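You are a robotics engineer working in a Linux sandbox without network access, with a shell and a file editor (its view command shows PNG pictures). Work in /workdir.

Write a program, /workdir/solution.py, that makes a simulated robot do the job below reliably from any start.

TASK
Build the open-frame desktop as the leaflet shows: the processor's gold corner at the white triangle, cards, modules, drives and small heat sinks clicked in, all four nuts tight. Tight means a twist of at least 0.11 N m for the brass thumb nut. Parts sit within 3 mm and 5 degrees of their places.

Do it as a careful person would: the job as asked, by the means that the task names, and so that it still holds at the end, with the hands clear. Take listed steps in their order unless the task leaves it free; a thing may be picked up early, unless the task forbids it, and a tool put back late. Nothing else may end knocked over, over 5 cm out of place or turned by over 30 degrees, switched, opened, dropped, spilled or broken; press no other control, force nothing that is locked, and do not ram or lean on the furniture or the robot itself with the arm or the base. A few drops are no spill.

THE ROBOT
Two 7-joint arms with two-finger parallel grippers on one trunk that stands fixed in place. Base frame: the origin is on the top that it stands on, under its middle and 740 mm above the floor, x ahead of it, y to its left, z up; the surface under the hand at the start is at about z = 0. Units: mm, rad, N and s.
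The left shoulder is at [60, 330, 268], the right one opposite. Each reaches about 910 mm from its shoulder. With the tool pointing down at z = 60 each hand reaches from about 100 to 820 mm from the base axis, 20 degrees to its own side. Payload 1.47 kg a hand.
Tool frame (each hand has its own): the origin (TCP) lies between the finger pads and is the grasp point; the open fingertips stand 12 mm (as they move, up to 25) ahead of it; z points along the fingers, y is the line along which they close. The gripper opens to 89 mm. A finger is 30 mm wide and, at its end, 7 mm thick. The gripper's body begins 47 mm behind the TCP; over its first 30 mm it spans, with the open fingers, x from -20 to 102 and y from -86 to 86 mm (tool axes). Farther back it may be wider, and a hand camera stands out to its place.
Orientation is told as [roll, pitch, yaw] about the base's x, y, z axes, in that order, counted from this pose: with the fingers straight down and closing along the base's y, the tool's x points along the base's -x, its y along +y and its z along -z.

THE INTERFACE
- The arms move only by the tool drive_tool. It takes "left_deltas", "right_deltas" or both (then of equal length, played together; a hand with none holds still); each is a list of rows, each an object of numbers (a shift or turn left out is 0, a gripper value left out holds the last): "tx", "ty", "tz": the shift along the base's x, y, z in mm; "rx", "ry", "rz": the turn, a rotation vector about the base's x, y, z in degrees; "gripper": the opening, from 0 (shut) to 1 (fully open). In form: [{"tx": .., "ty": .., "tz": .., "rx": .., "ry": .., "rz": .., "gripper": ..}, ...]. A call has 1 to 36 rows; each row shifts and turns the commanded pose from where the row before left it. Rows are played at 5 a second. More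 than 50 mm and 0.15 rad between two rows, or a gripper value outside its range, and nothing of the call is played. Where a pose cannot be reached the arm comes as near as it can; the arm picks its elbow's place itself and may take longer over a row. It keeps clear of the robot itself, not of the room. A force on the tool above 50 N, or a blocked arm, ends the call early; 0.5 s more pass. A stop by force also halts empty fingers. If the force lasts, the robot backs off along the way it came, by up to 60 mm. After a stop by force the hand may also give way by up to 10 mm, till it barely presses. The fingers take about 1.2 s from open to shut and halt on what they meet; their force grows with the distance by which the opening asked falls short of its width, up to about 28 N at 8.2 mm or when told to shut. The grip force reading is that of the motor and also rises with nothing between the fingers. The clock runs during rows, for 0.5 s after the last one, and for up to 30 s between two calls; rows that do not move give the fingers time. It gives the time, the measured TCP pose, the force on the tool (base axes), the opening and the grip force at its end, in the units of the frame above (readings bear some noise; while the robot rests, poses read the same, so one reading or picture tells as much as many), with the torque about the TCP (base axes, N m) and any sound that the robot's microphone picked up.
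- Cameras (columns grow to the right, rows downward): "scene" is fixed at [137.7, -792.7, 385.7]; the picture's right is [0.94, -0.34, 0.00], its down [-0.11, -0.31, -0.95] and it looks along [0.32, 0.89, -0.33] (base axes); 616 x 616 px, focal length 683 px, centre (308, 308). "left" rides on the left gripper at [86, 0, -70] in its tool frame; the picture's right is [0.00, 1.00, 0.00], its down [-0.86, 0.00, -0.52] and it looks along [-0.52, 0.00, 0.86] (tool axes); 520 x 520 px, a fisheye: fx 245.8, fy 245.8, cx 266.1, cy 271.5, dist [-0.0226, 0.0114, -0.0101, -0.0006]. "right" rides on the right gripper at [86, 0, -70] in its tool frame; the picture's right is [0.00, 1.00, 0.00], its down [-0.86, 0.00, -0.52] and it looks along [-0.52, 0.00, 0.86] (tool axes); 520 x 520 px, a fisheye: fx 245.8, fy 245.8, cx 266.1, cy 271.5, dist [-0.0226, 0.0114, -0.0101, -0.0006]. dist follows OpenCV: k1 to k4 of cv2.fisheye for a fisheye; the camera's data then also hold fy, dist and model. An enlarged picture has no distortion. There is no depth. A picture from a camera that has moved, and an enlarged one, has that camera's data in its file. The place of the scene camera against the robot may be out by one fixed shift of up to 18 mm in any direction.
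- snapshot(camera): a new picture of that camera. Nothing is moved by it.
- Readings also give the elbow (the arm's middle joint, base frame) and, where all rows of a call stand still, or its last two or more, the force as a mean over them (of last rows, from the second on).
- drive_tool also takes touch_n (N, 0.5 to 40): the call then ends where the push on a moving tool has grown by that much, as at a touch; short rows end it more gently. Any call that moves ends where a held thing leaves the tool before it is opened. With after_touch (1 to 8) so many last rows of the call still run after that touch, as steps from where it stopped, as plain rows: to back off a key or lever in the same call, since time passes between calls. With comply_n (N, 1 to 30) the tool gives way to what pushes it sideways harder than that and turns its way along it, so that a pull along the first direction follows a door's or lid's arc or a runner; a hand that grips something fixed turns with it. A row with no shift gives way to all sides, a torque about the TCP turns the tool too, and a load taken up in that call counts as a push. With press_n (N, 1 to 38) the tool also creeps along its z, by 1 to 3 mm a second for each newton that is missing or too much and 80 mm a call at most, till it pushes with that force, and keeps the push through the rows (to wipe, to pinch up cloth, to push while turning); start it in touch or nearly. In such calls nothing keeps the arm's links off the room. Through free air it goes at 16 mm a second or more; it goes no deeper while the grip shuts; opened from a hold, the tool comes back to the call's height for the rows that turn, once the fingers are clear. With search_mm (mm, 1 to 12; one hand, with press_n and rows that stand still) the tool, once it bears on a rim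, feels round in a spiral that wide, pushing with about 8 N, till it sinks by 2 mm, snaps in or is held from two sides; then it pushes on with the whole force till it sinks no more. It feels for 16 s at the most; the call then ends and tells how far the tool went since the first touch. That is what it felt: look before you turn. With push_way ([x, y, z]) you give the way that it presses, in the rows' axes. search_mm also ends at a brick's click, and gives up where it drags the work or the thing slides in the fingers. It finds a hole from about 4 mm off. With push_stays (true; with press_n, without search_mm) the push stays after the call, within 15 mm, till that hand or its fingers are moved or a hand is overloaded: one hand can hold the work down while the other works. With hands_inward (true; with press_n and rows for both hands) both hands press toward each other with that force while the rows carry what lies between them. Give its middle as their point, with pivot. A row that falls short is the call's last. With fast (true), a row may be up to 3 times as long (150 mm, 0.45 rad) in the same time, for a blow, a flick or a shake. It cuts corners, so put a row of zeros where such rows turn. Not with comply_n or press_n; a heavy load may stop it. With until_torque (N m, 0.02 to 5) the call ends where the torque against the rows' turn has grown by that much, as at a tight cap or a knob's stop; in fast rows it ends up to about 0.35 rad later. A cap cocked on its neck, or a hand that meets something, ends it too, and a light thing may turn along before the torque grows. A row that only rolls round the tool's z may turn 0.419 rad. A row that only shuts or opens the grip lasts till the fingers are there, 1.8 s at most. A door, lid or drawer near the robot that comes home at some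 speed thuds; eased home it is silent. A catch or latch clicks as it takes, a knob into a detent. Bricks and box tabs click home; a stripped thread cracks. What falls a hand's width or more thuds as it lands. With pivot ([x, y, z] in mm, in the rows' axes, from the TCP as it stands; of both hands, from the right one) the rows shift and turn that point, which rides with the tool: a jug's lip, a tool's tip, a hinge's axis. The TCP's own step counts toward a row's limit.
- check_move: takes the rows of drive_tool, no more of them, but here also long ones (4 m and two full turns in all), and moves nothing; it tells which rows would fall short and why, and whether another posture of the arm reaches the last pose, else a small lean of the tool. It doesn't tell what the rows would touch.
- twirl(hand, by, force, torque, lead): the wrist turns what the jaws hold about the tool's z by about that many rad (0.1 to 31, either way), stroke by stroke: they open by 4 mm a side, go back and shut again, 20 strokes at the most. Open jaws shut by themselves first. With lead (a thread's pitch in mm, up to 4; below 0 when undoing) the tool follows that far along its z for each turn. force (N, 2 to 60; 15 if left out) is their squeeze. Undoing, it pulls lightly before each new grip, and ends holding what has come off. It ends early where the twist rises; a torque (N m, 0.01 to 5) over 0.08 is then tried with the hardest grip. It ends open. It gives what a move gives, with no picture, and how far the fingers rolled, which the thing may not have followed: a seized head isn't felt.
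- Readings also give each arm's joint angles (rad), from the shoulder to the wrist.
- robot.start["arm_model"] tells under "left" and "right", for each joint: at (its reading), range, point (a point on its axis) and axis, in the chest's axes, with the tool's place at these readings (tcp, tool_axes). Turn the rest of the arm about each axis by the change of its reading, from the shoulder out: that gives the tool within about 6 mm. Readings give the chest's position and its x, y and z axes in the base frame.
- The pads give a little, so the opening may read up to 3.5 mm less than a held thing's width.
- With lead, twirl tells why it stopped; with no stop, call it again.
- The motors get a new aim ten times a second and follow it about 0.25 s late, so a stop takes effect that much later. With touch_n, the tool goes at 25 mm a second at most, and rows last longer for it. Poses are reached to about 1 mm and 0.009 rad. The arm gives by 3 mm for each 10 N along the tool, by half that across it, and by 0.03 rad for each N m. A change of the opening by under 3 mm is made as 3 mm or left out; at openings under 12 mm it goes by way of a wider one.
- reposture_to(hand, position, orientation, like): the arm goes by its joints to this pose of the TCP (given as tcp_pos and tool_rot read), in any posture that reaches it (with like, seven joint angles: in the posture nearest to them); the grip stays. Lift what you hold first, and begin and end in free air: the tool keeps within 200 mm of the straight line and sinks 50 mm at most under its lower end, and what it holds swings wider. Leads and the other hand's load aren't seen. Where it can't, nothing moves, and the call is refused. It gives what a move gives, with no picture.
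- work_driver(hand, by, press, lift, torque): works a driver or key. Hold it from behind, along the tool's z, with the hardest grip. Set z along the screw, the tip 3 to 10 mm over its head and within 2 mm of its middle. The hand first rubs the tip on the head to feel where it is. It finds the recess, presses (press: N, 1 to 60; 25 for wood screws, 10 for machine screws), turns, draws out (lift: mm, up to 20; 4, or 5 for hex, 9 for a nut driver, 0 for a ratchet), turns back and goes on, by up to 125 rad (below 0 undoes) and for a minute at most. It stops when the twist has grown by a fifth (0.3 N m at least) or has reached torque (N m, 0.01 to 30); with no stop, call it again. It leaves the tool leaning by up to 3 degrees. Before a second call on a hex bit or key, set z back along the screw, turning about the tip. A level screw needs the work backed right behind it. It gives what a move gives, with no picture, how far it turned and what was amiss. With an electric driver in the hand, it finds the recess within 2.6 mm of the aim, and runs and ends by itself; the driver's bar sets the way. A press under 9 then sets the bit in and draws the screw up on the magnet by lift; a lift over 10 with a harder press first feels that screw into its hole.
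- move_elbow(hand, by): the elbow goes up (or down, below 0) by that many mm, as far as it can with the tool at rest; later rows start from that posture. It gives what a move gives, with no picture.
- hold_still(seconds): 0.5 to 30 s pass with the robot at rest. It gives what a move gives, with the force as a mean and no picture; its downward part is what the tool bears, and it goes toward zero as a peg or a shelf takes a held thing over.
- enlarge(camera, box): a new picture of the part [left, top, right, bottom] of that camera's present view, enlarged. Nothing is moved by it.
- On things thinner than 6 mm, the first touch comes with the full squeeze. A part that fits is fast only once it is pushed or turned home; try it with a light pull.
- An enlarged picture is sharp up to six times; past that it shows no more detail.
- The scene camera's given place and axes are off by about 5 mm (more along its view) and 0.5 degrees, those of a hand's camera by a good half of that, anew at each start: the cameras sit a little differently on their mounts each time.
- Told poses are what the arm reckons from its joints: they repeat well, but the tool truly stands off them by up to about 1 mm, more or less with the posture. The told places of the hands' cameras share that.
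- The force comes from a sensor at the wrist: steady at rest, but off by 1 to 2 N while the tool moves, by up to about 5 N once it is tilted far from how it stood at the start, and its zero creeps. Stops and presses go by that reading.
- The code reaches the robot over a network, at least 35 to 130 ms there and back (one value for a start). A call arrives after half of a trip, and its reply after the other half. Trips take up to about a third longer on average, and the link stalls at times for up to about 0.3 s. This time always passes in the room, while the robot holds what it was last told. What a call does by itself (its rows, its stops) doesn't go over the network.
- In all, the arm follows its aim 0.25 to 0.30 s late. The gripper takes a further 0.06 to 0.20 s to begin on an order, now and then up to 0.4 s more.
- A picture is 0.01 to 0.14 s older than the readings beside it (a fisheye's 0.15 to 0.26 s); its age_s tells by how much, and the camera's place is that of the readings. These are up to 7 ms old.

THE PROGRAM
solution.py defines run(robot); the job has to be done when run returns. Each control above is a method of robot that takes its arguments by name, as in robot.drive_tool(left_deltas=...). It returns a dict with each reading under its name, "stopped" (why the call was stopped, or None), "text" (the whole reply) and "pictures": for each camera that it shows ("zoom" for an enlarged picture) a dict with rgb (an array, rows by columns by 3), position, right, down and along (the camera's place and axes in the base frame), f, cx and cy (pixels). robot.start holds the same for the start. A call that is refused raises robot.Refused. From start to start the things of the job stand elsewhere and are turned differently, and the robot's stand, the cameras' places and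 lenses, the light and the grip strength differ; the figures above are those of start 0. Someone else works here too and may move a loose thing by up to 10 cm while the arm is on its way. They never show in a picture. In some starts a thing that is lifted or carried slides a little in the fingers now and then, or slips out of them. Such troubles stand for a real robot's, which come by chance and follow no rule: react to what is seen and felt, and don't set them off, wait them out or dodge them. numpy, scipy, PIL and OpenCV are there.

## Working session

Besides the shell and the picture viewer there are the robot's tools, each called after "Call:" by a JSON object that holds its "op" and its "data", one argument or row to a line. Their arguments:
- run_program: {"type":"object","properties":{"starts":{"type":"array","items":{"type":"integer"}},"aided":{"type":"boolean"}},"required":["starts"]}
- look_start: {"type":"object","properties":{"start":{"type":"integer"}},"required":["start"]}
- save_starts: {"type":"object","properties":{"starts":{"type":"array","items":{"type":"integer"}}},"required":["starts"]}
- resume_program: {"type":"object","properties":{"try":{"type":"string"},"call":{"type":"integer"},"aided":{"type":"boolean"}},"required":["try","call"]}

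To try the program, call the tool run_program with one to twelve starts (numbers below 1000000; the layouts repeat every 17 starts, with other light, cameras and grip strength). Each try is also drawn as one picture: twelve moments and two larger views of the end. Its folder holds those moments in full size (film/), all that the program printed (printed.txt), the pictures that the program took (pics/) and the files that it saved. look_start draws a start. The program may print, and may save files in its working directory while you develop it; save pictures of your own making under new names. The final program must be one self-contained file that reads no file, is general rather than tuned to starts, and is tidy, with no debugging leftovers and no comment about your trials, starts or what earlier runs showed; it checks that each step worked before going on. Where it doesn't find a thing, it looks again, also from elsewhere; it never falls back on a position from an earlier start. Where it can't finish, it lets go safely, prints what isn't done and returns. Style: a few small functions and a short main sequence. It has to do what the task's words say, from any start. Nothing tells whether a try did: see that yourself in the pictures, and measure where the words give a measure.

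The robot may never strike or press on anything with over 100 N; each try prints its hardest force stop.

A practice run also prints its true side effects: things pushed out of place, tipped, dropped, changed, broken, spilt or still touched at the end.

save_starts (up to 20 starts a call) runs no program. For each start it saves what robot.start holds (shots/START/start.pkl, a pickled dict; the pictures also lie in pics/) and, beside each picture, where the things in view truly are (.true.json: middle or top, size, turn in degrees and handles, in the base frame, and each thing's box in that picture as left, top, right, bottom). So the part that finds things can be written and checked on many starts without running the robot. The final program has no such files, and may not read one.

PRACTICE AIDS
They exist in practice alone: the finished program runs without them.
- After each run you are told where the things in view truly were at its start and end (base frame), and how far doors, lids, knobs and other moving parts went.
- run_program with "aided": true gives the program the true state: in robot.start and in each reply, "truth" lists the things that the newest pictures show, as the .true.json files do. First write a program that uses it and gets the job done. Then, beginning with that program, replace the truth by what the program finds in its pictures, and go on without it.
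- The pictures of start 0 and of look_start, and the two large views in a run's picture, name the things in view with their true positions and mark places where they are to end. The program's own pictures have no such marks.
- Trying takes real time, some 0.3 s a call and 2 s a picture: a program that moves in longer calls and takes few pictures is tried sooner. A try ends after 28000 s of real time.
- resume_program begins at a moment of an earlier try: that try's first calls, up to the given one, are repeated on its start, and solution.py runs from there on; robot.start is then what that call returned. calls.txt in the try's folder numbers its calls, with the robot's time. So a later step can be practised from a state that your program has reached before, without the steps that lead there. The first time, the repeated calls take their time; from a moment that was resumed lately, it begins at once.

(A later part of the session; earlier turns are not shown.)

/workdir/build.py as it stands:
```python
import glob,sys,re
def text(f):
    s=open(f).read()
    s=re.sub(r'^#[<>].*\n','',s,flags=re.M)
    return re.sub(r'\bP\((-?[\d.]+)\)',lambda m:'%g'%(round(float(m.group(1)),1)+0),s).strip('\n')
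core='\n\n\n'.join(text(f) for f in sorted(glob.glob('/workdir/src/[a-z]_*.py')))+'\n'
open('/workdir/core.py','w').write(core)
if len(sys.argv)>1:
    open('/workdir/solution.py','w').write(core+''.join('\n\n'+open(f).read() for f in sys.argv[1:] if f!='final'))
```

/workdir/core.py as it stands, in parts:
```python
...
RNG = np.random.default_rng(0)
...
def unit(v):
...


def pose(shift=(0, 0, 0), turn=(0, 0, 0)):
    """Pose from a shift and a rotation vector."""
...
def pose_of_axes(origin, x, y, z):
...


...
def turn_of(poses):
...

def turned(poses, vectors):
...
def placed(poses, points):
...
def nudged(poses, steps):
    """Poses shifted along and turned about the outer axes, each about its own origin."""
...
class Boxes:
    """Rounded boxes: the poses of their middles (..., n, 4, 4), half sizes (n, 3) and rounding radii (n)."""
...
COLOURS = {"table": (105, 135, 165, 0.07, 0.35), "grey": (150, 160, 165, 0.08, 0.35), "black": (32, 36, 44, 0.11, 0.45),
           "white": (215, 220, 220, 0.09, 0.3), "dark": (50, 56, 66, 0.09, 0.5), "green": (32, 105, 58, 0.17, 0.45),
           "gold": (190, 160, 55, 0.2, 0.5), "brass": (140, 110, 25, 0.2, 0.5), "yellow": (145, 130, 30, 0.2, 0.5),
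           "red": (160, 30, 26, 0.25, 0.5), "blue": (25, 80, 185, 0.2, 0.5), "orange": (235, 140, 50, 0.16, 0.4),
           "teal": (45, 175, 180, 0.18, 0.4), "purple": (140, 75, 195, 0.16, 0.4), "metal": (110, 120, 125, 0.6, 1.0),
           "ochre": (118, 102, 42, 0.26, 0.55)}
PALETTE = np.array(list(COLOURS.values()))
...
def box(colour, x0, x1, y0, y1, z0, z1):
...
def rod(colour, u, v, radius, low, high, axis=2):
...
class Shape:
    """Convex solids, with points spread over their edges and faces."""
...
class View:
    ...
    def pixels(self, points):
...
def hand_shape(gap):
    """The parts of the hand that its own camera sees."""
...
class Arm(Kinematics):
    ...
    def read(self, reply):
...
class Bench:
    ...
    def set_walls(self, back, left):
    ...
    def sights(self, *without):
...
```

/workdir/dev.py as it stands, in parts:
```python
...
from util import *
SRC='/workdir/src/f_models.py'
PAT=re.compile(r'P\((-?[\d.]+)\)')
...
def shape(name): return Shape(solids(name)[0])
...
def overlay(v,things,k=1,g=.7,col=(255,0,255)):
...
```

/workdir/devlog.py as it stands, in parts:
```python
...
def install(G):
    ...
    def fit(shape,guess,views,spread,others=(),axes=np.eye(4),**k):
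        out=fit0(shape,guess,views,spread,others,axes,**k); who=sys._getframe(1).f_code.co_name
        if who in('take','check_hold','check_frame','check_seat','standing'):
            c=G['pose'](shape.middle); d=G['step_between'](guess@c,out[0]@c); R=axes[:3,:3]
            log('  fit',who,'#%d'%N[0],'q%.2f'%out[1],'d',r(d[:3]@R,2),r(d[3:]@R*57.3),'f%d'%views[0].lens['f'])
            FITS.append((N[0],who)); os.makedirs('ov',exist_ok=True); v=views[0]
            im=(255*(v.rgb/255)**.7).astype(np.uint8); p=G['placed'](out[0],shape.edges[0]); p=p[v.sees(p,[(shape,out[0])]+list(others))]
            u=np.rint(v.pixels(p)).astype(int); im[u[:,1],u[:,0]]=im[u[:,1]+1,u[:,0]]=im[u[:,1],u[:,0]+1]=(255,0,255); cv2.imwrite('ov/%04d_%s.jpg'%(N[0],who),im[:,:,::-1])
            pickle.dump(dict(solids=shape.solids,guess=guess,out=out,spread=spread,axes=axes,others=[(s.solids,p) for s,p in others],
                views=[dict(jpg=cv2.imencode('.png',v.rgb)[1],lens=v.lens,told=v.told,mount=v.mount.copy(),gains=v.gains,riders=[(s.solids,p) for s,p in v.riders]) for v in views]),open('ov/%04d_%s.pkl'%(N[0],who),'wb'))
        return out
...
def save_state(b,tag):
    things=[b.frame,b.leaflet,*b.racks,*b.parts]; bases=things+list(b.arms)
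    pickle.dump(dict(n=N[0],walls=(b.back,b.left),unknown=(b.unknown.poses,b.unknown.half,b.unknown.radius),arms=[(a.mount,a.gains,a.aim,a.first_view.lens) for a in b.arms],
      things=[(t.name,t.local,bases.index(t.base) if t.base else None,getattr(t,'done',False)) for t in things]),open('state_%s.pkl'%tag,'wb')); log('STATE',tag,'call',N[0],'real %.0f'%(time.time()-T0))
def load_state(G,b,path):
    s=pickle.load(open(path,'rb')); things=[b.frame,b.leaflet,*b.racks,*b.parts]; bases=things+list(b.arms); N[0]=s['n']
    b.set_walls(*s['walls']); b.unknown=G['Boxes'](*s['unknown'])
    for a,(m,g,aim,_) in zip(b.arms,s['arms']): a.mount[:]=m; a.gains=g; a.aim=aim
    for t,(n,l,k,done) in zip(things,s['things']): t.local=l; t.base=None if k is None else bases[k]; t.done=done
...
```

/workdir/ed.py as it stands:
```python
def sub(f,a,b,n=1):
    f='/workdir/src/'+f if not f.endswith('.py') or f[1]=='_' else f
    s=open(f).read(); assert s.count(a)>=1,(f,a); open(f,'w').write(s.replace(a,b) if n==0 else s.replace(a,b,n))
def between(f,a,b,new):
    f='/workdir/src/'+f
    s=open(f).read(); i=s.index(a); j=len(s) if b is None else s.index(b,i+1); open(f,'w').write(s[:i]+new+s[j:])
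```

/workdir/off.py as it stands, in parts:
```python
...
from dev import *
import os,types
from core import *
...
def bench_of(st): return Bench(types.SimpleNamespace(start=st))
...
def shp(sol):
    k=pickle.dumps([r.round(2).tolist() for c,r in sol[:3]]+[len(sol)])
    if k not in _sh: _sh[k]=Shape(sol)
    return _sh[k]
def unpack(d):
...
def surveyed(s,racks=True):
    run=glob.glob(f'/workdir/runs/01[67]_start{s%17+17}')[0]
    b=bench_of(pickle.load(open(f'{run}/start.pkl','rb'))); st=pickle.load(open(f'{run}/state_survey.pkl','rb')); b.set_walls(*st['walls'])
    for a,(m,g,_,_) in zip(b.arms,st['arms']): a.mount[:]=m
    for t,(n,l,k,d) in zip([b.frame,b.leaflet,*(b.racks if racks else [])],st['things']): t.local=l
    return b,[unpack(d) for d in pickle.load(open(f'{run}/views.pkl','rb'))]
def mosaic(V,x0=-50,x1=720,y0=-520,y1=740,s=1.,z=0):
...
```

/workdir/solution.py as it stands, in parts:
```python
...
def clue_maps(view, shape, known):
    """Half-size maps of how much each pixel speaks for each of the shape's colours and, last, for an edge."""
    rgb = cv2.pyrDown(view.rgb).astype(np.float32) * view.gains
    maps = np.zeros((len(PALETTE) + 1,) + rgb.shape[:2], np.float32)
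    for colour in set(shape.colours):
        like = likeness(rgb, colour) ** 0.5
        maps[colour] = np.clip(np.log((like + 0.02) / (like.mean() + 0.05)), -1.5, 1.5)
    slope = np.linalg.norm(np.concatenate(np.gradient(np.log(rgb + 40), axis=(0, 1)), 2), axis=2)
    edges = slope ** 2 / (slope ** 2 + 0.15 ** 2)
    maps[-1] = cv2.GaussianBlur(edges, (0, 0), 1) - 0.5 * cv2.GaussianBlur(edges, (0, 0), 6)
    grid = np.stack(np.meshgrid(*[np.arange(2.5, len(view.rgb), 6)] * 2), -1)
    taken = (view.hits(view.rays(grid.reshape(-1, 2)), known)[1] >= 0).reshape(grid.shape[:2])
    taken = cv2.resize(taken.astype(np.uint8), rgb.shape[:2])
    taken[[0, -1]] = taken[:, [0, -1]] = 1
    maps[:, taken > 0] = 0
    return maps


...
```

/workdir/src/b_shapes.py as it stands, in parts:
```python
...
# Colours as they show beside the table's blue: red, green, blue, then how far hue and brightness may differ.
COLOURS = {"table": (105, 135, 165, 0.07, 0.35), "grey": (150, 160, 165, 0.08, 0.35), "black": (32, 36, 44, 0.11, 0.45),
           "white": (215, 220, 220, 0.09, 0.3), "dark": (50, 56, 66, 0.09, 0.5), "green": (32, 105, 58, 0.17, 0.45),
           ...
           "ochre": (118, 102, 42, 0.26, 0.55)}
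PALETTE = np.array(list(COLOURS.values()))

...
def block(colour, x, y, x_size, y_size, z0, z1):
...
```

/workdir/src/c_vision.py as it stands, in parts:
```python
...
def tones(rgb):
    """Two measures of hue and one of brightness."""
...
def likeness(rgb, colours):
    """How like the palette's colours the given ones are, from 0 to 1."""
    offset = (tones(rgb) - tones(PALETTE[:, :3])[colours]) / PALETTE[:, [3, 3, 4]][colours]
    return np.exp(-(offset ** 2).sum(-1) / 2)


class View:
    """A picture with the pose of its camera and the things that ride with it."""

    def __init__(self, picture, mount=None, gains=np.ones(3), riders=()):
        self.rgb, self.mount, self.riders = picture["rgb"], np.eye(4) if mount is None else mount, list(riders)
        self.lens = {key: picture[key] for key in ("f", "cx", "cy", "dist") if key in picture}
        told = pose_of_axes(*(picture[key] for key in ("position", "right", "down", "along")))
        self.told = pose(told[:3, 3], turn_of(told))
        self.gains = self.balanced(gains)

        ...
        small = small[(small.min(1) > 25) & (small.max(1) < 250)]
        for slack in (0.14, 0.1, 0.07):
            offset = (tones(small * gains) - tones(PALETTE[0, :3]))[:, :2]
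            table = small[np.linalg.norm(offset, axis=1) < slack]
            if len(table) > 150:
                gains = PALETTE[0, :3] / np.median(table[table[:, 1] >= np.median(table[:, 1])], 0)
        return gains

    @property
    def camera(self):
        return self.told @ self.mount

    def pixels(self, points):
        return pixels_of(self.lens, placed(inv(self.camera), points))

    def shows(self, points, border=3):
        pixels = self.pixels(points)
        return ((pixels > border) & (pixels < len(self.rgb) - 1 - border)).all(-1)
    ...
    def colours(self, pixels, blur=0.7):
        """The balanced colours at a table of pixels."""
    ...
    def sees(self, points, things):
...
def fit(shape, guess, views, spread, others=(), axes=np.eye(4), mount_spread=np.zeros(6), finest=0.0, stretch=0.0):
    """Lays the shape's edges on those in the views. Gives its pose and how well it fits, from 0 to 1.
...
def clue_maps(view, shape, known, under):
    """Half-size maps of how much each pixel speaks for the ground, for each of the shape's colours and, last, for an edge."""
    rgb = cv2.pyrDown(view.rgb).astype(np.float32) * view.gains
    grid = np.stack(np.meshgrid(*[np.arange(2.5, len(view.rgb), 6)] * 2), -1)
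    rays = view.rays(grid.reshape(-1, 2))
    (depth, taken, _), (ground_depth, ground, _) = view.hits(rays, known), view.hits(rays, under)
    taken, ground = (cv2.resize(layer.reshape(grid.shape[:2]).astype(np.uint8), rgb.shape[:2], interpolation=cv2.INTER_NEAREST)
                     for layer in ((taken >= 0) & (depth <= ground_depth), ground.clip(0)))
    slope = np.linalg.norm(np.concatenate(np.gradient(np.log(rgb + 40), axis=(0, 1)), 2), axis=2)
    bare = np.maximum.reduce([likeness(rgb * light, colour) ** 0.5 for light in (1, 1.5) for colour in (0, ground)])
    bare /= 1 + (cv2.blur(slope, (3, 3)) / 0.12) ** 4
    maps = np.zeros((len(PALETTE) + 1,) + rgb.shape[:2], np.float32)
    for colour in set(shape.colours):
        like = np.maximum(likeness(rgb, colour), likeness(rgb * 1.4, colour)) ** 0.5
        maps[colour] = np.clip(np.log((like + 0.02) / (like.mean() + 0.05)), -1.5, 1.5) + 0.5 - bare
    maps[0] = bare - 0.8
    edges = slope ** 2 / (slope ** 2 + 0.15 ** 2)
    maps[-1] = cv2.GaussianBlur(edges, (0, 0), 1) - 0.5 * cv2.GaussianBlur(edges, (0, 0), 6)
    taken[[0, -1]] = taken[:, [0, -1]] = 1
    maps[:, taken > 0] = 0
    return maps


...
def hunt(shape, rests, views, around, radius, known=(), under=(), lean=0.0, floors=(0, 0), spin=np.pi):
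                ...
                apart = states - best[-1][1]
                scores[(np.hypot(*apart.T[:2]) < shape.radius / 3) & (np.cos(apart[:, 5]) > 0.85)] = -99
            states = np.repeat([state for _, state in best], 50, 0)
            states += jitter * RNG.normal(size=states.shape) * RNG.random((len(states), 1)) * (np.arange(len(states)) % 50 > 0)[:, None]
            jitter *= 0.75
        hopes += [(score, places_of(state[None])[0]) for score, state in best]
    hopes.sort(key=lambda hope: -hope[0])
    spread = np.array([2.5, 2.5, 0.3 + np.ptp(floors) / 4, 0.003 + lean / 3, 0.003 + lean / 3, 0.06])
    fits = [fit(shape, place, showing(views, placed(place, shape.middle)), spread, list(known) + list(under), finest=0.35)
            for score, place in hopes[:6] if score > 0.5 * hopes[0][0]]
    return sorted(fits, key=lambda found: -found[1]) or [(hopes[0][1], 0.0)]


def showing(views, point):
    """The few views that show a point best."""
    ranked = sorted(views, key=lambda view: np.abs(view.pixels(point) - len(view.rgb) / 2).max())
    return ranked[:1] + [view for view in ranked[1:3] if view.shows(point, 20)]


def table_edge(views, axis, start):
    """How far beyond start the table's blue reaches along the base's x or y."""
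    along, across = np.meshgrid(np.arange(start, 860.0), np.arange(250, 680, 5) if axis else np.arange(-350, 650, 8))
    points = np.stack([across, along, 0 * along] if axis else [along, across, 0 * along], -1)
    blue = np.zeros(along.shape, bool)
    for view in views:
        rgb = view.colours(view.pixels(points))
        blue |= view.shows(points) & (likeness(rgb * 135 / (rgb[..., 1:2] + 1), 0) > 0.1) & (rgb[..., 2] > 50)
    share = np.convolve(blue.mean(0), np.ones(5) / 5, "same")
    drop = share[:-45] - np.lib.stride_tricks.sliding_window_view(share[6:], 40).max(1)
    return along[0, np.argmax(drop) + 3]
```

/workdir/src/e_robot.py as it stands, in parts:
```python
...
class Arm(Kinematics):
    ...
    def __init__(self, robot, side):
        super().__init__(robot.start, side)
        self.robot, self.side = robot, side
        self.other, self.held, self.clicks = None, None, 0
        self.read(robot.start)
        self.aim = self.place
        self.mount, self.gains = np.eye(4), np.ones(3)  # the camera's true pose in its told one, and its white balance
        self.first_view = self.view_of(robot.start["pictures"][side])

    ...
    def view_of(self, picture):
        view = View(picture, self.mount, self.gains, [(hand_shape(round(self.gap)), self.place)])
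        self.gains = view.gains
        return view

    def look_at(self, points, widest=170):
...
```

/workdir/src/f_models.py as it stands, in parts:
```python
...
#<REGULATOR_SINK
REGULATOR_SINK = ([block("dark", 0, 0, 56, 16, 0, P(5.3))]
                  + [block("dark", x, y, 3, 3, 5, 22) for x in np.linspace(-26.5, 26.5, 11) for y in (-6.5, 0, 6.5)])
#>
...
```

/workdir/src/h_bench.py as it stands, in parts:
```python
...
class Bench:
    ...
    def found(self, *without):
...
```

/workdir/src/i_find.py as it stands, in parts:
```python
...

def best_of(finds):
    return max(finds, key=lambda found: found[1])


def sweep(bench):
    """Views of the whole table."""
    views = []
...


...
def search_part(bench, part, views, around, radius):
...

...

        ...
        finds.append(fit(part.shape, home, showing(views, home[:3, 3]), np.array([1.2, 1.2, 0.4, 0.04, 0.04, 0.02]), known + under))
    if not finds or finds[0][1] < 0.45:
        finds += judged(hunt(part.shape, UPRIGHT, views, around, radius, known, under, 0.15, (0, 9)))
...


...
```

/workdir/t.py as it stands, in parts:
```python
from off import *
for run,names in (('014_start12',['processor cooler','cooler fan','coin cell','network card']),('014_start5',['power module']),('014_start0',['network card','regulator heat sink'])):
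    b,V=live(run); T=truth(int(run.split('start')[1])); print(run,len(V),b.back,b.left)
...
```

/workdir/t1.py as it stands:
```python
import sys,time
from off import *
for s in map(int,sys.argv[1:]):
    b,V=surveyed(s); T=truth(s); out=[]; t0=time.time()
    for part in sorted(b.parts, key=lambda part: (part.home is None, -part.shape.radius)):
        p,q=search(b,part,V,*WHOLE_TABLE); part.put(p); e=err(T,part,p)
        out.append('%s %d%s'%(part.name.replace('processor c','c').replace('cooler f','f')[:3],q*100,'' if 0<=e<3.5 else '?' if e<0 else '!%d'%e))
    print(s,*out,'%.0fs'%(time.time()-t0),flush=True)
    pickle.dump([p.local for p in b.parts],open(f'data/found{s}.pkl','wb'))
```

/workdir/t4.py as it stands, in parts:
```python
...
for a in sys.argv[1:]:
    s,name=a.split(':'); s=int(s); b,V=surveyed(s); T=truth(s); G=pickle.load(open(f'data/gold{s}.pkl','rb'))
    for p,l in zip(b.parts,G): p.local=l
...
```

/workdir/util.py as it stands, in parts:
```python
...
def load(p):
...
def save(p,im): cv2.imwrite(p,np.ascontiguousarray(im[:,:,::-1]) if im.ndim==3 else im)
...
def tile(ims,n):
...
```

View /workdir/v/a.png

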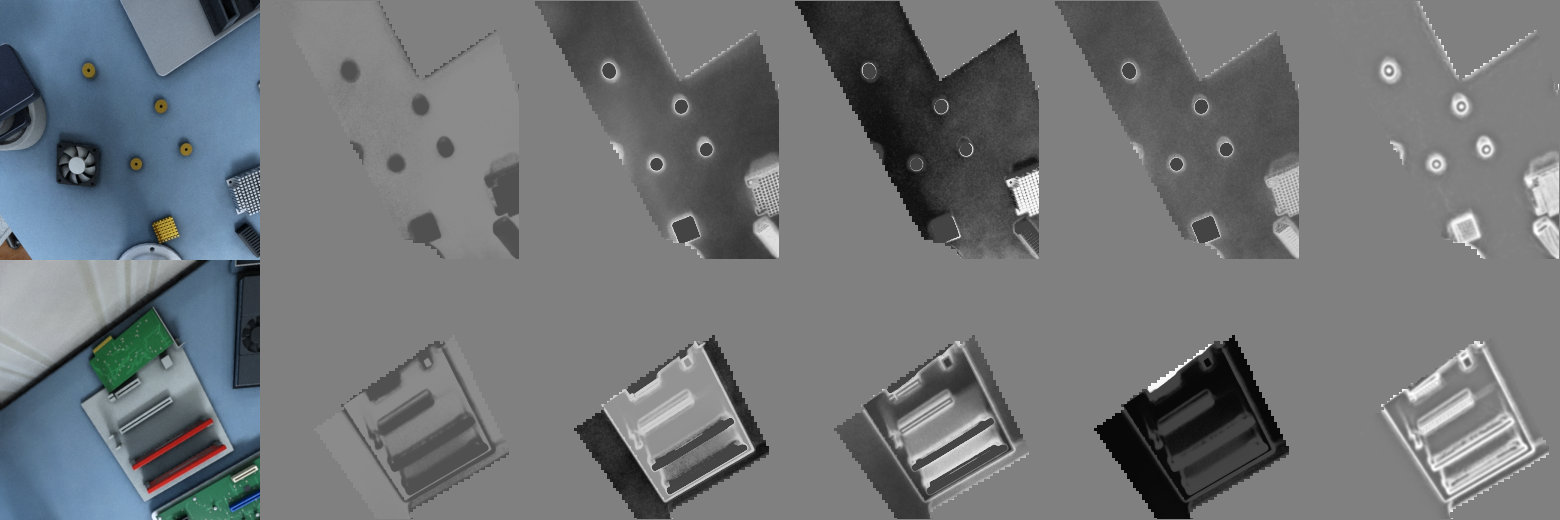

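```bash
cd /workdir && export OMP_NUM_THREADS=1 OPENBLAS_NUM_THREADS=1 && python3 - <<'E'
from ed import *
between('h_bench.py','        self.walls = Shape(','    def found(','''        self.walls = Shape([box("grey", back, 1200, -1200, 1200, -1, 800), box("grey", -1200, 1200, left, 1200, -1, 800),
                            box("grey", -1200, -40, -1200, 1200, -1, 0), rod("grey", 0, 0, 52, 0, 150)]
                           + [rod("white", *arm.foot[:2], 66, 0, 150) for arm in self.arms])

''')
E
python3 build.py; sed -i "s/0<=e<3.5 else/0<=e<(6.5 if 'card' in part.name else 3.5) else/; s/e=err(T,part,p)/e=-1 if 'nut' in part.name else err(T,part,p)/; s/'?' if e<0/'' if e<0/" t1.py
(python3 t1.py 0 1 2 3 4 5  > o1.txt 2>&1 & python3 t1.py 6 7 8 9 15 12 > o2.txt 2>&1; wait); cat o1.txt o2.txt
```

```text
0 gra 72 net 29 mem 33 mem 35 ora 38 tea 50 pur 45 pow 37 pro 42 fla 35 coi 71!461 coo 60 fan 39 reg 45!14 chi 51 thu 81 thu 76 thu 74 thu 74 76s
1 gra 73 net 8!117 mem 30 mem 44 ora 31 tea 43 pur 40 pow 25 pro 39 fla 37 coi 33 coo 58 fan 18!7 reg 39 chi 47 thu 77 thu 70 thu 65 thu 73 116s
2 gra 34!18 net 39 mem 21 mem 32 ora 25 tea 58 pur 39 pow 28 pro 41 fla 56 coi 37 coo 59 fan 65 reg 62 chi 50 thu 75 thu 72 thu 76 thu 73 96s
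3 gra 69 net 39 mem 32 mem 32 ora 28 tea 48 pur 41 pow 26!258 pro 39 fla 40 coi 42!439 coo 45!8 fan 58 reg 20!13 chi 31!6 thu 73 thu 76 thu 77 thu 80 90s
4 gra 70 net 54 mem 31 mem 39 ora 30 tea 50 pur 37 pow 32!465 pro 39 fla 42 coi 30 coo 55 fan 22!9 reg 50 chi 53 thu 75 thu 75 thu 75 thu 73 92s
5 gra 71 net 30 mem 40 mem 37 ora 27 tea 49 pur 32 pow 24!229 pro 44 fla 38 coi 42!230 coo 41!19 fan 60 reg 38!12 chi 52 thu 76 thu 78 thu 76 thu 77 92s
6 gra 24!134 net 20!1001 mem 24 mem 28 ora 42 tea 54 pur 46 pow 27 pro 42 fla 46 coi 55!284 coo 61 fan 60 reg 49 chi 47 thu 73 thu 76 thu 71 thu 78 81s
7 gra 65 net 8!51 mem 27 mem 36 ora 33 tea 47 pur 39 pow 48 pro 43 fla 33 coi 39 coo 51!5 fan 60 reg 9!807 chi 51 thu 76 thu 75 thu 76 thu 81 111s
8 gra 69 net 27 mem 40 mem 44 ora 33 tea 50 pur 31 pow 20 pro 40 fla 29 coi 34!442 coo 55 fan 61 reg 26!6 chi 42 thu 77 thu 73 thu 77 thu 69 89s
9 gra 71 net 37 mem 38 mem 36 ora 38 tea 46 pur 43 pow 51 pro 40 fla 43 coi 32 coo 52 fan 63 reg 63 chi 51 thu 77 thu 77 thu 76 thu 71 88s
15 gra 70 net 27 mem 33 mem 38 ora 34 tea 49 pur 37 pow 21 pro 39 fla 31 coi 35 coo 52 fan 57 reg 13!762 chi 51 thu 70 thu 75 thu 74 thu 73 90s
12 gra 63 net 50 mem 29 mem 32 ora 35 tea 49 pur 45 pow 28 pro 40 fla 45 coi 36 coo 58 fan 65 reg 11!739 chi 36!4 thu 78 thu 77 thu 69 thu 74 80s
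```

```bash
cd /workdir && export OMP_NUM_THREADS=1 OPENBLAS_NUM_THREADS=1 && cat >> off.py <<'E'
def stored(run,k,who=None):
    t=open(f'/workdir/runs/{run}/dev.txt').read().split('=====')[k+1]; out=[]
    for w,n in re.findall(r'fit (\w+) #(\d+)',t):
        if who and w not in who: continue
        d=pickle.load(open(f'/workdir/runs/{run}/ov/{int(n):04d}_{w}.pkl','rb')); d['views']=[unpack(v) for v in d['views']]; d['others']=[(shp(s),p) for s,p in d['others']]; d['who']=w; d['n']=int(n); out.append(d)
    return out
def crop(v,S,T,size=260,g=.8,ov=False):
    u=v.pixels(placed(T,S.corners)); c=(u.max(0)+u.min(0))/2; h=int(min(260,np.ptp(u,axis=0).max()*.58))
    im=cv2.getRectSubPix(overlay(v,[(S,T)],g=g) if ov else gam((v.rgb*v.gains).clip(0,255),g),(2*h,2*h),tuple(c.tolist())); return cv2.resize(im,(size,size),interpolation=cv2.INTER_AREA)
E
python3 - <<'E'
from off import *
ims=[]
for run,k,idx in (('014_start0',11,(0,2,4)),('014_start2',11,(0,1)),('014_start2',12,(0,1)),('014_start2',16,(0,1)),('014_start2',5,(0,1)),('014_start2',0,(1,))):
    D=stored(run,k,('take','check_hold'))
    for i in idx:
        d=D[i]; ims.append(crop(d['views'][0],shp(d['solids']),d['out'][0],ov=False,g=1))
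save('v/a.png',tile(ims,6))
E
```

```text
(no output)
```

View /workdir/v/a.png

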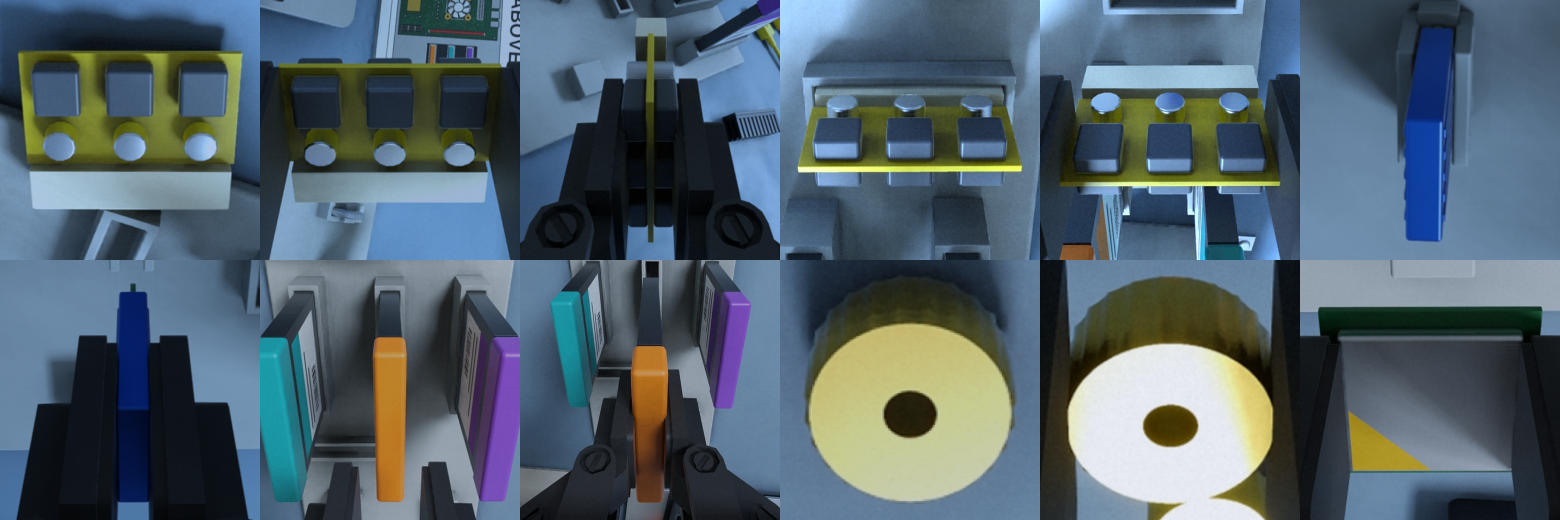

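```bash
cd /workdir && export OMP_NUM_THREADS=1 OPENBLAS_NUM_THREADS=1 && python3 - <<'E'
from off import *
np.set_printoptions(linewidth=200,precision=2,suppress=True)
for s in (0,3,8,12):
    b,V=surveyed(s)
    for a in b.arms:
        G=np.array([a.first_view.gains]+[v.gains for v in V if np.abs(v.mount-a.mount).max()<1e-6]); print(s,a.side,'r',np.log(G[:,0]/G[:,1]),'\n       b',np.log(G[:,2]/G[:,1]),'\n       g',G[:,1])
for k in (0,5,9,11,12,16):
    D=stored('014_start2',k); print(k,[(d['who'][-4:],np.log(d['views'][0].gains[[0,2]]/d['views'][0].gains[1]).round(2).tolist(),round(d['views'][0].gains[1],2).item(),int(d['views'][0].rgb.mean())) for d in D[:4]])
E
```

```text
0 left r [0.13 0.11 0.1  0.1  0.11 0.1  0.1  0.09 0.08 0.04 0.1  0.09] 
       b [-0.01 -0.01 -0.    0.02 -0.   -0.    0.    0.    0.01  0.04  0.    0.01] 
       g [1.3  1.04 1.09 1.08 0.92 1.01 1.02 1.03 0.99 0.78 1.03 1.04]
0 right r [-0.03 -0.03 -0.05 -0.03 -0.08 -0.07 -0.04 -0.04 -0.09] 
       b [0.08 0.08 0.09 0.09 0.12 0.11 0.09 0.09 0.12] 
       g [1.04 0.84 0.78 0.89 0.68 0.71 0.79 0.82 0.68]
3 left r [-0.04 -0.04 -0.04 -0.05 -0.05 -0.05 -0.05 -0.05 -0.06 -0.11 -0.06 -0.05] 
       b [0.1  0.1  0.11 0.14 0.1  0.1  0.13 0.11 0.11 0.15 0.11 0.12] 
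       g [1.01 0.97 1.01 1.1  1.05 0.93 1.05 0.96 0.88 0.82 0.92 0.92]
3 right r [-0.08 -0.06 -0.09 -0.08 -0.13 -0.11 -0.09 -0.09 -0.08] 
       b [0.12 0.1  0.11 0.11 0.15 0.14 0.13 0.12 0.12] 
       g [0.8  0.91 0.81 0.85 0.64 0.68 0.78 0.78 0.77]
8 left r [ 0.01  0.02 -0.01 -0.   -0.01 -0.01 -0.01 -0.01 -0.04 -0.06  0.    0.  ] 
       b [0.03 0.   0.03 0.03 0.02 0.02 0.03 0.03 0.06 0.07 0.02 0.02] 
       g [1.29 1.14 1.12 1.29 1.   1.04 1.22 1.01 0.82 0.88 1.15 1.12]
8 right r [-0.05 -0.05 -0.08 -0.06 -0.07 -0.09 -0.08 -0.06 -0.1 ] 
       b [0.08 0.09 0.1  0.09 0.1  0.11 0.1  0.1  0.11] 
       g [0.87 0.76 0.7  0.7  0.81 0.66 0.71 0.69 0.68]
12 left r [0.02 0.09 0.06 0.05 0.06 0.05 0.04 0.07 0.02 0.02 0.06 0.05] 
       b [-0.03 -0.07 -0.07 -0.06 -0.07 -0.06 -0.06 -0.05 -0.02 -0.02 -0.06 -0.06] 
       g [1.02 1.25 1.18 1.07 1.05 0.98 1.04 1.02 0.85 0.83 1.05 1.1 ]
12 right r [-0.01 -0.01 -0.02 -0.02 -0.09 -0.07 -0.05 -0.06 -0.04] 
       b [0.03 0.05 0.06 0.06 0.1  0.1  0.09 0.08 0.08] 
       g [0.99 0.8  0.78 0.76 0.63 0.65 0.73 0.76 0.79]
0 [('take', [-0.02, 0.04], 0.75, 168), ('hold', [-0.01, 0.04], 0.8, 102), ('hold', [-0.14, 0.12], 1.3, 63), ('rame', [-0.15, 0.12], 1.11, 66)]
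5 [('take', [-0.03, 0.05], 0.8, 152), ('hold', [-0.02, 0.03], 1.02, 88), ('hold', [-0.12, 0.09], 2.01, 60), ('rame', [-0.13, 0.11], 1.21, 55)]
9 [('take', [-0.15, 0.14], 1.21, 82), ('hold', [-0.15, 0.14], 1.14, 89), ('hold', [-0.17, 0.12], 0.91, 67), ('rame', [-0.18, 0.14], 0.73, 69)]
11 [('take', [-0.15, 0.15], 1.31, 84), ('hold', [-0.16, 0.16], 1.34, 71), ('hold', [-0.16, 0.16], 0.72, 106), ('rame', [-0.16, 0.16], 0.74, 78)]
12 [('take', [-0.19, 0.17], 0.78, 133), ('hold', [-0.19, 0.18], 0.69, 112), ('hold', [-0.19, 0.18], 0.69, 58), ('rame', [-0.19, 0.18], 0.69, 52)]
16 [('take', [-0.01, 0.03], 0.75, 128), ('hold', [-0.01, 0.04], 0.78, 108), ('hold', [-0.03, 0.05], 0.75, 123), ('rame', [-0.14, 0.1], 1.44, 97)]
```

```bash
cd /workdir && export OMP_NUM_THREADS=1 OPENBLAS_NUM_THREADS=1 && python3 - <<'E'
from ed import *
between('c_vision.py','    def __init__(self, picture','    @property\n    def camera','''    def __init__(self, picture, mount, tint, riders):
        self.rgb, self.mount, self.riders = picture["rgb"], mount, riders
        self.lens = {key: picture[key] for key in ("f", "cx", "cy", "dist") if key in picture}
        told = pose_of_axes(*(picture[key] for key in ("position", "right", "down", "along")))
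        self.told = pose(told[:3, 3], turn_of(told))
        self.gains = tint * table_gains(self.rgb * tint, 0.08)[1]

''')
sub('c_vision.py','class View:','''def table_gains(rgb, slack):
    """The gains of red, green and blue that bring the table, where it shows, to its colour."""
    small = cv2.resize(rgb.astype(np.float32), (52, 52), interpolation=cv2.INTER_AREA).reshape(-1, 3)
    off_hue = np.linalg.norm((tones(small) - tones(PALETTE[0, :3]))[:, :2], axis=1)
    table = small[(off_hue < slack) & (small.min(1) > 35) & (small.max(1) < 250)]
    return PALETTE[0, :3] / np.median(table[table[:, 1] >= np.median(table[:, 1])], 0) if len(table) > 200 else np.ones(3)


def tint_of(rgb):
    """The gains that take a camera's colour cast out, from a picture that shows much of the table."""
    tint = np.ones(3)
    for slack in (0.14, 0.1, 0.07):
        tint = tint * table_gains(rgb * tint, slack)
    return tint / tint[1]


class View:''')
sub('e_robot.py','''        self.mount, self.gains = np.eye(4), np.ones(3)  # the camera's true pose in its told one, and its white balance
''','''        self.mount = np.eye(4)  # the camera's true pose in its told one
        self.tint = tint_of(robot.start["pictures"][side]["rgb"][:345])
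''')
sub('e_robot.py','''        view = View(picture, self.mount, self.gains, [(hand_shape(round(self.gap)), self.place)])
        self.gains = view.gains
        return view
''','''        return View(picture, self.mount, self.tint, [(hand_shape(round(self.gap)), self.place)])
''')
sub('devlog.py','(a.mount,a.gains,a.aim','(a.mount,a.tint,a.aim'); sub('devlog.py','a.gains=g; ','')
s=open('off.py').read()
s=s.replace("    return b,[unpack(d) for d in pickle.load(open(f'{run}/views.pkl','rb'))]","    return b,rebalance(b,[unpack(d) for d in pickle.load(open(f'{run}/views.pkl','rb'))])")
s=s.replace("def stored(run,k,who=None):\n","""def rebalance(b,V):
    for v in V:
        a=min(b.arms,key=lambda a:np.abs(a.mount-v.mount).max()); v.gains=a.tint*table_gains(v.rgb*a.tint,.08)[1]
    return V
@functools.lru_cache()
def bench_at(run,tag='survey'):
    b=bench_of(pickle.load(open(f'/workdir/runs/{run}/start.pkl','rb'))); s=pickle.load(open(f'/workdir/runs/{run}/state_{tag}.pkl','rb'))
    things=[b.frame,b.leaflet,*b.racks,*b.parts]; bases=things+list(b.arms); b.set_walls(*s['walls']); b.unknown=Boxes(*s['unknown'])
    for a,(m,*_) in zip(b.arms,s['arms']): a.mount[:]=m
    for t,(n,l,k,done) in zip(things,s['things']): t.local=l; t.base=None if k is None else bases[k]
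    return b
def stored(run,k,who=None):
""").replace("d['views']=[unpack(v) for v in d['views']]","d['views']=rebalance(bench_at(run),[unpack(v) for v in d['views']])").replace('import os,types','import os,types,functools')
open('off.py','w').write(s)
E
python3 build.py; cat > t6.py <<'E'
"""per-colour tone offsets of each part in stored close views"""
from off import *
import collections
np.set_printoptions(linewidth=200,precision=2,suppress=True)
A=collections.defaultdict(list)
def add(name,S,T,v,others):
    P,F=(x[:600] for x in S.skin); P=placed(T,P); seen=v.sees(P,[(S,T)]+others)
    if not seen.any(): return
    fac=np.abs((turned(T,S.normals[F[seen]])*unit(P[seen]-v.camera[:3,3])).sum(1)); rgb=v.colours(v.pixels(P[seen])[None])[0]
    for c in set(S.colours[F[seen]]): m=(S.colours[F[seen]]==c)&(fac>np.random.rand(len(fac))); A[name,list(COLOURS)[c]].append(rgb[m])
for run in ('014_start0','014_start2','014_start5','014_start12'):
    b=bench_at(run); n=len(open(f'runs/{run}/dev.txt').read().split('====='))-1
    for k in range(n):
        for d in stored(run,k,('take','check_hold','check_frame')):
            if d['out'][1]>.12: add(b.parts[k].name.split()[-1] if 'drive' in b.parts[k].name and d['who']!='check_frame' else 'frame' if d['who']=='check_frame' else b.parts[k].name,shp(d['solids']),d['out'][0],d['views'][0],d['others'])
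for s in (9,10,12,13,8,5):
    b,V=surveyed(s); G=pickle.load(open(f'data/gold{s}.pkl','rb'))
    for p,l in zip(b.parts,G): p.local=l
    for p in b.parts[:6]+b.parts[9:17]:
        for v in showing(V,p.middle): add('drive' if 'drive' in p.name else p.name,p.shape,p.place,v,b.sights(p))
for (n,c),L in sorted(A.items()):
    rgb=np.vstack(L)
    if len(rgb)<100: continue
    t=tones(rgb); q=np.percentile(t,(16,50,84),axis=0); k=list(COLOURS).index(c)
    print(n[:11].ljust(11),c.ljust(6),len(rgb),np.median(rgb,0).round().astype(int),'off',q[1]-tones(PALETTE[k,:3]),'sd',(q[2]-q[0])/2,'match %.2f'%(likeness(rgb,k)**.25).mean())
E
python3 t6.py
```

```text
chipset hea black  157 [19 24 24] off [-0.06 -0.13 -0.3 ] sd [0.07 0.13 0.42] match 0.61
chipset hea brass  4834 [93 74 26] off [-0.04  0.38 -0.23] sd [0.15 0.29 0.41] match 0.50
chipset hea metal  1438 [118  98  45] off [ 0.22 -0.65 -0.32] sd [0.08 0.23 0.3 ] match 0.83
coin cell   grey   1389 [ 84  95 104] off [-0.05  0.05 -0.45] sd [0.02 0.02 0.15] match 0.70
cooler fan  black  112 [ 8 11 14] off [-0.02 -0.03 -0.66] sd [0.03 0.03 0.38] match 0.75
cooler fan  dark   4907 [43 51 60] off [-0.02 -0.05 -0.09] sd [0.06 0.05 0.7 ] match 0.75
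cooler fan  metal  3009 [80 89 94] off [-0.01  0.02 -0.26] sd [0.04 0.03 0.73] match 0.94
cooler fan  white  695 [175 187 196] off [-0.02  0.04 -0.14] sd [0.04 0.03 0.16] match 0.84
drive       dark   231 [43 48 48] off [-0.01 -0.06 -0.13] sd [0.11 0.06 0.44] match 0.66
drive       metal  141 [84 80 82] off [ 0.02  0.01 -0.34] sd [0.25 0.21 0.29] match 0.93
drive       orange 512 [154 118  65] off [-0.15  0.41 -0.14] sd [0.38 0.42 0.29] match 0.41
flash modul blue   1485 [ 22  54 107] off [ 0.23 -0.15 -0.27] sd [0.25 0.15 0.36] match 0.61
frame       black  271 [17 24 25] off [-0.03 -0.06 -0.33] sd [0.07 0.08 0.51] match 0.70
frame       green  1012 [31 75 57] off [ 0.35  0.29 -0.1 ] sd [0.19 0.11 0.34] match 0.39
frame       metal  129 [116 125 132] off [0.   0.03 0.06] sd [0.07 0.03 0.36] match 0.96
frame       white  209 [158 164 173] off [-0.01  0.05 -0.26] sd [0.03 0.02 0.34] match 0.76
graphics ca black  341 [38 43 48] off [-0.03 -0.05  0.1 ] sd [0.04 0.05 0.3 ] match 0.85
graphics ca dark   694 [48 56 64] off [-0.02 -0.02 -0.02] sd [0.04 0.04 0.31] match 0.89
graphics ca grey   401 [149 159 171] off [0.   0.05 0.01] sd [0.04 0.03 0.15] match 0.88
graphics ca metal  234 [60 68 73] off [-0.    0.04 -0.48] sd [0.04 0.04 0.63] match 0.93
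memory stic red    3805 [130  34  32] off [-0.28  0.06  0.01] sd [0.46 0.07 0.29] match 0.66
network car black  336 [13 21 21] off [-0.05 -0.09 -0.42] sd [0.1  0.08 0.34] match 0.64
network car green  1893 [32 76 49] off [ 0.33  0.14 -0.12] sd [0.19 0.13 0.21] match 0.54
network car grey   460 [ 92 107 116] off [-0.03  0.02 -0.38] sd [0.14 0.1  0.51] match 0.63
network car metal  212 [ 98 110 119] off [-0.01  0.03 -0.08] sd [0.11 0.07 0.39] match 0.97
power modul dark   869 [52 59 59] off [-0.02 -0.04 -0.  ] sd [0.05 0.14 0.32] match 0.71
power modul metal  268 [96 98 78] off [ 0.03 -0.03 -0.28] sd [0.07 0.42 0.42] match 0.90
power modul white  835 [122 124 115] off [-0.   -0.05 -0.53] sd [0.03 0.05 0.5 ] match 0.55
power modul yellow 1029 [72 69 26] off [-0.05  0.5  -0.4 ] sd [0.04 0.3  0.4 ] match 0.43
processor   gold   511 [169 154  45] off [-0.03 -0.12 -0.06] sd [0.09 0.39 0.22] match 0.69
processor   green  1606 [34 83 57] off [ 0.31  0.21 -0.06] sd [0.22 0.13 0.37] match 0.48
processor   grey   5025 [124 135 139] off [-0.01  0.03 -0.17] sd [0.04 0.09 0.26] match 0.72
processor c grey   1134 [ 92 103 113] off [-0.03  0.06 -0.38] sd [0.05 0.04 0.39] match 0.65
processor c metal  4248 [70 79 89] off [-0.02  0.06 -0.34] sd [0.04 0.03 0.43] match 0.96
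regulator h dark   3917 [15 19 24] off [-0.04 -0.   -0.7 ] sd [0.06 0.06 0.46] match 0.66
thumb nut   metal  665 [37 29  5] off [ 0.26 -0.67 -1.21] sd [0.1  0.18 0.28] match 0.67
thumb nut   ochre  11361 [115  99  45] off [-0.01  0.05 -0.  ] sd [0.09 0.24 0.38] match 0.82
```

```bash
cd /workdir && export OMP_NUM_THREADS=1 OPENBLAS_NUM_THREADS=1 && python3 - <<'E'
from ed import *
between('c_vision.py','    offset = (tones(rgb) - tones(PALETTE[:, :3])[colours])','def table_gains','''    seen, palette = tones(rgb), PALETTE[colours]
    offset = seen - tones(palette[..., :3] * (rgb.sum(-1) / palette[..., :3].sum(-1))[..., None])
    offset[..., 2] = seen[..., 2] - tones(palette[..., :3])[..., 2]
    return np.exp(-((offset / palette[..., [3, 3, 4]]) ** 2).sum(-1) / 2)


''')
between('b_shapes.py','COLOURS = ','PALETTE =','''COLOURS = {"table": (95, 122, 150, 0.06, 0.4), "grey": (128, 138, 144, 0.07, 0.42), "black": (24, 29, 34, 0.08, 0.45),
           "white": (180, 185, 186, 0.08, 0.42), "dark": (48, 56, 64, 0.07, 0.5), "green": (34, 86, 54, 0.17, 0.42),
           "gold": (180, 155, 50, 0.22, 0.5), "brass": (112, 90, 30, 0.24, 0.5), "yellow": (100, 95, 26, 0.22, 0.5),
           "red": (145, 32, 29, 0.3, 0.5), "blue": (24, 64, 140, 0.2, 0.5), "orange": (215, 130, 48, 0.2, 0.45),
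           "teal": (42, 160, 165, 0.2, 0.45), "purple": (125, 70, 178, 0.18, 0.45), "steel": (85, 95, 104, 0.08, 0.9),
           "ochre": (118, 102, 42, 0.26, 0.55), "any": (110, 120, 125, 0.6, 1.0)}
''')
sub('f_models.py','"metal"','"steel"',0)
sub('f_models.py','block("steel", x, y, 3, 3, 13.9, 14)','block("gold", x, y, 3, 3, 13.9, 14)')
sub('f_models.py','rod("steel", 0, 0, P(2.1), 11, 11.1)','rod("any", 0, 0, P(2.1), 11, 11.1)')
sub('f_models.py','rod("steel", y * 17','rod("any", y * 17')
sub('f_models.py','block("dark", 0, 0, 56, 16','block("black", 0, 0, 56, 16')
sub('f_models.py','block("dark", x, y, 3, 3, 5, 22)','block("black", x, y, 3, 3, 5, 22)')
sub('c_vision.py','''    bare = np.maximum.reduce([likeness(rgb * light, colour) ** 0.5 for light in (1, 1.5) for colour in (0, ground)])
    bare /= 1 + (cv2.blur(slope, (3, 3)) / 0.12) ** 4
''','''    bare = np.maximum(likeness(rgb, 0), likeness(rgb, ground)) ** 0.4 / (1 + (cv2.blur(slope, (3, 3)) / 0.12) ** 4)
''')
sub('c_vision.py','like = np.maximum(likeness(rgb, colour), likeness(rgb * 1.4, colour)) ** 0.5','like = likeness(rgb, colour) ** 0.5')
sub('c_vision.py','likeness(rgb * 135 / (rgb[..., 1:2] + 1), 0) > 0.1','likeness(rgb * 122 / (rgb[..., 1:2] + 1), 0) > 0.05')
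sub('c_vision.py','''    return PALETTE[0, :3] / np.median(''','''    return 1.1 * PALETTE[0, :3] / np.median(''')
between('c_vision.py','    fits = [fit(shape, place, showing(','def showing(','''
    def fitted(place):
        return fit(shape, place, showing(views, placed(place, shape.middle)), spread, [*known, *under], finest=0.35)

    finds = [fitted(place) for score, place in hopes[:6] if score >= min(hopes[0][0], 0.5 * hopes[0][0])]
    for _ in range(4):
        step = RNG.normal(0, 1.5 * spread) * [1, 1, 0, 0.5, 0.5, 1]
        finds.append(fitted(nudged(best_of(finds)[0] @ pose(shape.middle), step) @ pose(-shape.middle)))
    return sorted(finds, key=lambda found: -found[1])


def best_of(finds):
    return max(finds, key=lambda found: found[1])


''')
between('i_find.py','def best_of(','def sweep','')
sub('i_find.py','finds[0][1] < 0.45','finds[0][1] < 0.24')
sub('i_find.py','key=lambda part: (part.home is None, -part.shape.radius)','key=lambda part: -part.shape.radius')
s=open('t1.py').read().replace('(part.home is None, -part.shape.radius)','-part.shape.radius'); open('t1.py','w').write(s)
s=open('t6.py').read().replace("shp(d['solids'])","(b.frame if d['who']=='check_frame' else b.parts[k]).shape").replace("d['others']","[]"); open('t6.py','w').write(s)
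s=open('off.py').read().replace("_sh[k]=Shape(sol)","_sh[k]=Shape([(c.replace('metal','steel'),r) for c,r in sol])"); open('off.py','w').write(s)
E
python3 build.py; (python3 t1.py 0 1 2 3 4 5 10 11 13 > o1.txt 2>&1 & python3 t1.py 6 7 8 9 15 12 14 16 > o2.txt 2>&1; wait); cat o1.txt o2.txt
```

```text
0 gra 68 net 47 mem 39 mem 51 ora 39 tea 51 pur 42 coo 55 fan 60 pow 31!16 reg 63 pro 50 chi 62 fla 50 coi 46 thu 79 thu 76 thu 78 thu 75 56s
1 gra 71 net 14!993 mem 41 mem 49 ora 35 tea 40 pur 33 coo 52 fan 44 pow 30 reg 55 pro 50 chi 64 fla 47 coi 41 thu 75 thu 73 thu 67 thu 74 64s
2 gra 62 net 44 mem 34 mem 46 ora 32 tea 53 pur 33 coo 54 fan 64 pow 38 reg 62 pro 45 chi 66 fla 70 coi 42 thu 78 thu 79 thu 73 thu 75 51s
3 gra 70 net 51 mem 39 mem 47 ora 25 tea 30 pur 34 coo 62 fan 53 pow 33 reg 45!6 pro 49 chi 49 fla 55 coi 37 thu 72 thu 75 thu 78 thu 80 48s
4 gra 46 net 68 mem 42 mem 55 ora 36 tea 48 pur 35 coo 56 fan 18!18 pow 39 reg 62 pro 47 chi 67 fla 62 coi 41 thu 76 thu 74 thu 75 thu 76 60s
5 gra 70 net 43 mem 57 mem 48 ora 35 tea 49 pur 27 coo 59!5 fan 61 pow 60 reg 35!12 pro 49 chi 67 fla 55 coi 46 thu 78 thu 77 thu 78 thu 77 51s
10 gra 58 net 32 mem 41 mem 45 ora 37 tea 45 pur 29 coo 64 fan 61 pow 31 reg 57 pro 49 chi 63 fla 48 coi 51 thu 77 thu 75 thu 73 thu 72 40s
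11 gra 66 net 49 mem 42 mem 44 ora 37 tea 41 pur 37 coo 56 fan 46 pow 33 reg 51 pro 56 chi 61 fla 48 coi 47 thu 71 thu 73 thu 74 thu 75 50s
13 gra 71 net 58 mem 48 mem 49 ora 49 tea 42 pur 40 coo 59 fan 57 pow 61 reg 69 pro 52 chi 56 fla 56 coi 45 thu 77 thu 76 thu 80 thu 80 60s
6 gra 22!827 net 39 mem 39 mem 39 ora 39 tea 43 pur 40 coo 67 fan 54 pow 39 reg 41!15 pro 56 chi 65 fla 66 coi 51 thu 82 thu 78 thu 75 thu 73 55s
7 gra 67 net 52 mem 43 mem 50 ora 30 tea 39 pur 34 coo 66 fan 19!17 pow 59 reg 59!5 pro 56 chi 67 fla 52 coi 54 thu 79 thu 77 thu 76 thu 83 73s
8 gra 69 net 44 mem 54 mem 60 ora 40 tea 46 pur 33 coo 48!5 fan 57 pow 27 reg 69 pro 54 chi 65 fla 50 coi 39 thu 78 thu 73 thu 79 thu 68 49s
9 gra 67 net 58 mem 52 mem 54 ora 42 tea 41 pur 39 coo 47 fan 60 pow 65 reg 68 pro 46 chi 61 fla 56 coi 39 thu 80 thu 79 thu 74 thu 73 62s
15 gra 68 net 44 mem 48 mem 50 ora 41 tea 45 pur 38 coo 52 fan 56 pow 32 reg 62 pro 49 chi 65 fla 46 coi 50 thu 71 thu 76 thu 75 thu 74 58s
12 gra 57 net 52 mem 32 mem 43 ora 33 tea 38 pur 40 coo 68 fan 61 pow 34 reg 60 pro 55 chi 58 fla 65 coi 59 thu 79 thu 78 thu 75 thu 70 55s
14 gra 58 net 45 mem 39 mem 39 ora 36 tea 40 pur 26 coo 55 fan 55 pow 59 reg 13!942 pro 50 chi 66 fla 51 coi 31 thu 76 thu 71 thu 69 thu 71 56s
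16 gra 61 net 58 mem 40 mem 39 ora 37 tea 46 pur 26 coo 49!8 fan 51 pow 34 reg 71 pro 47 chi 66 fla 49 coi 42 thu 69 thu 76 thu 76 thu 73 61s
```

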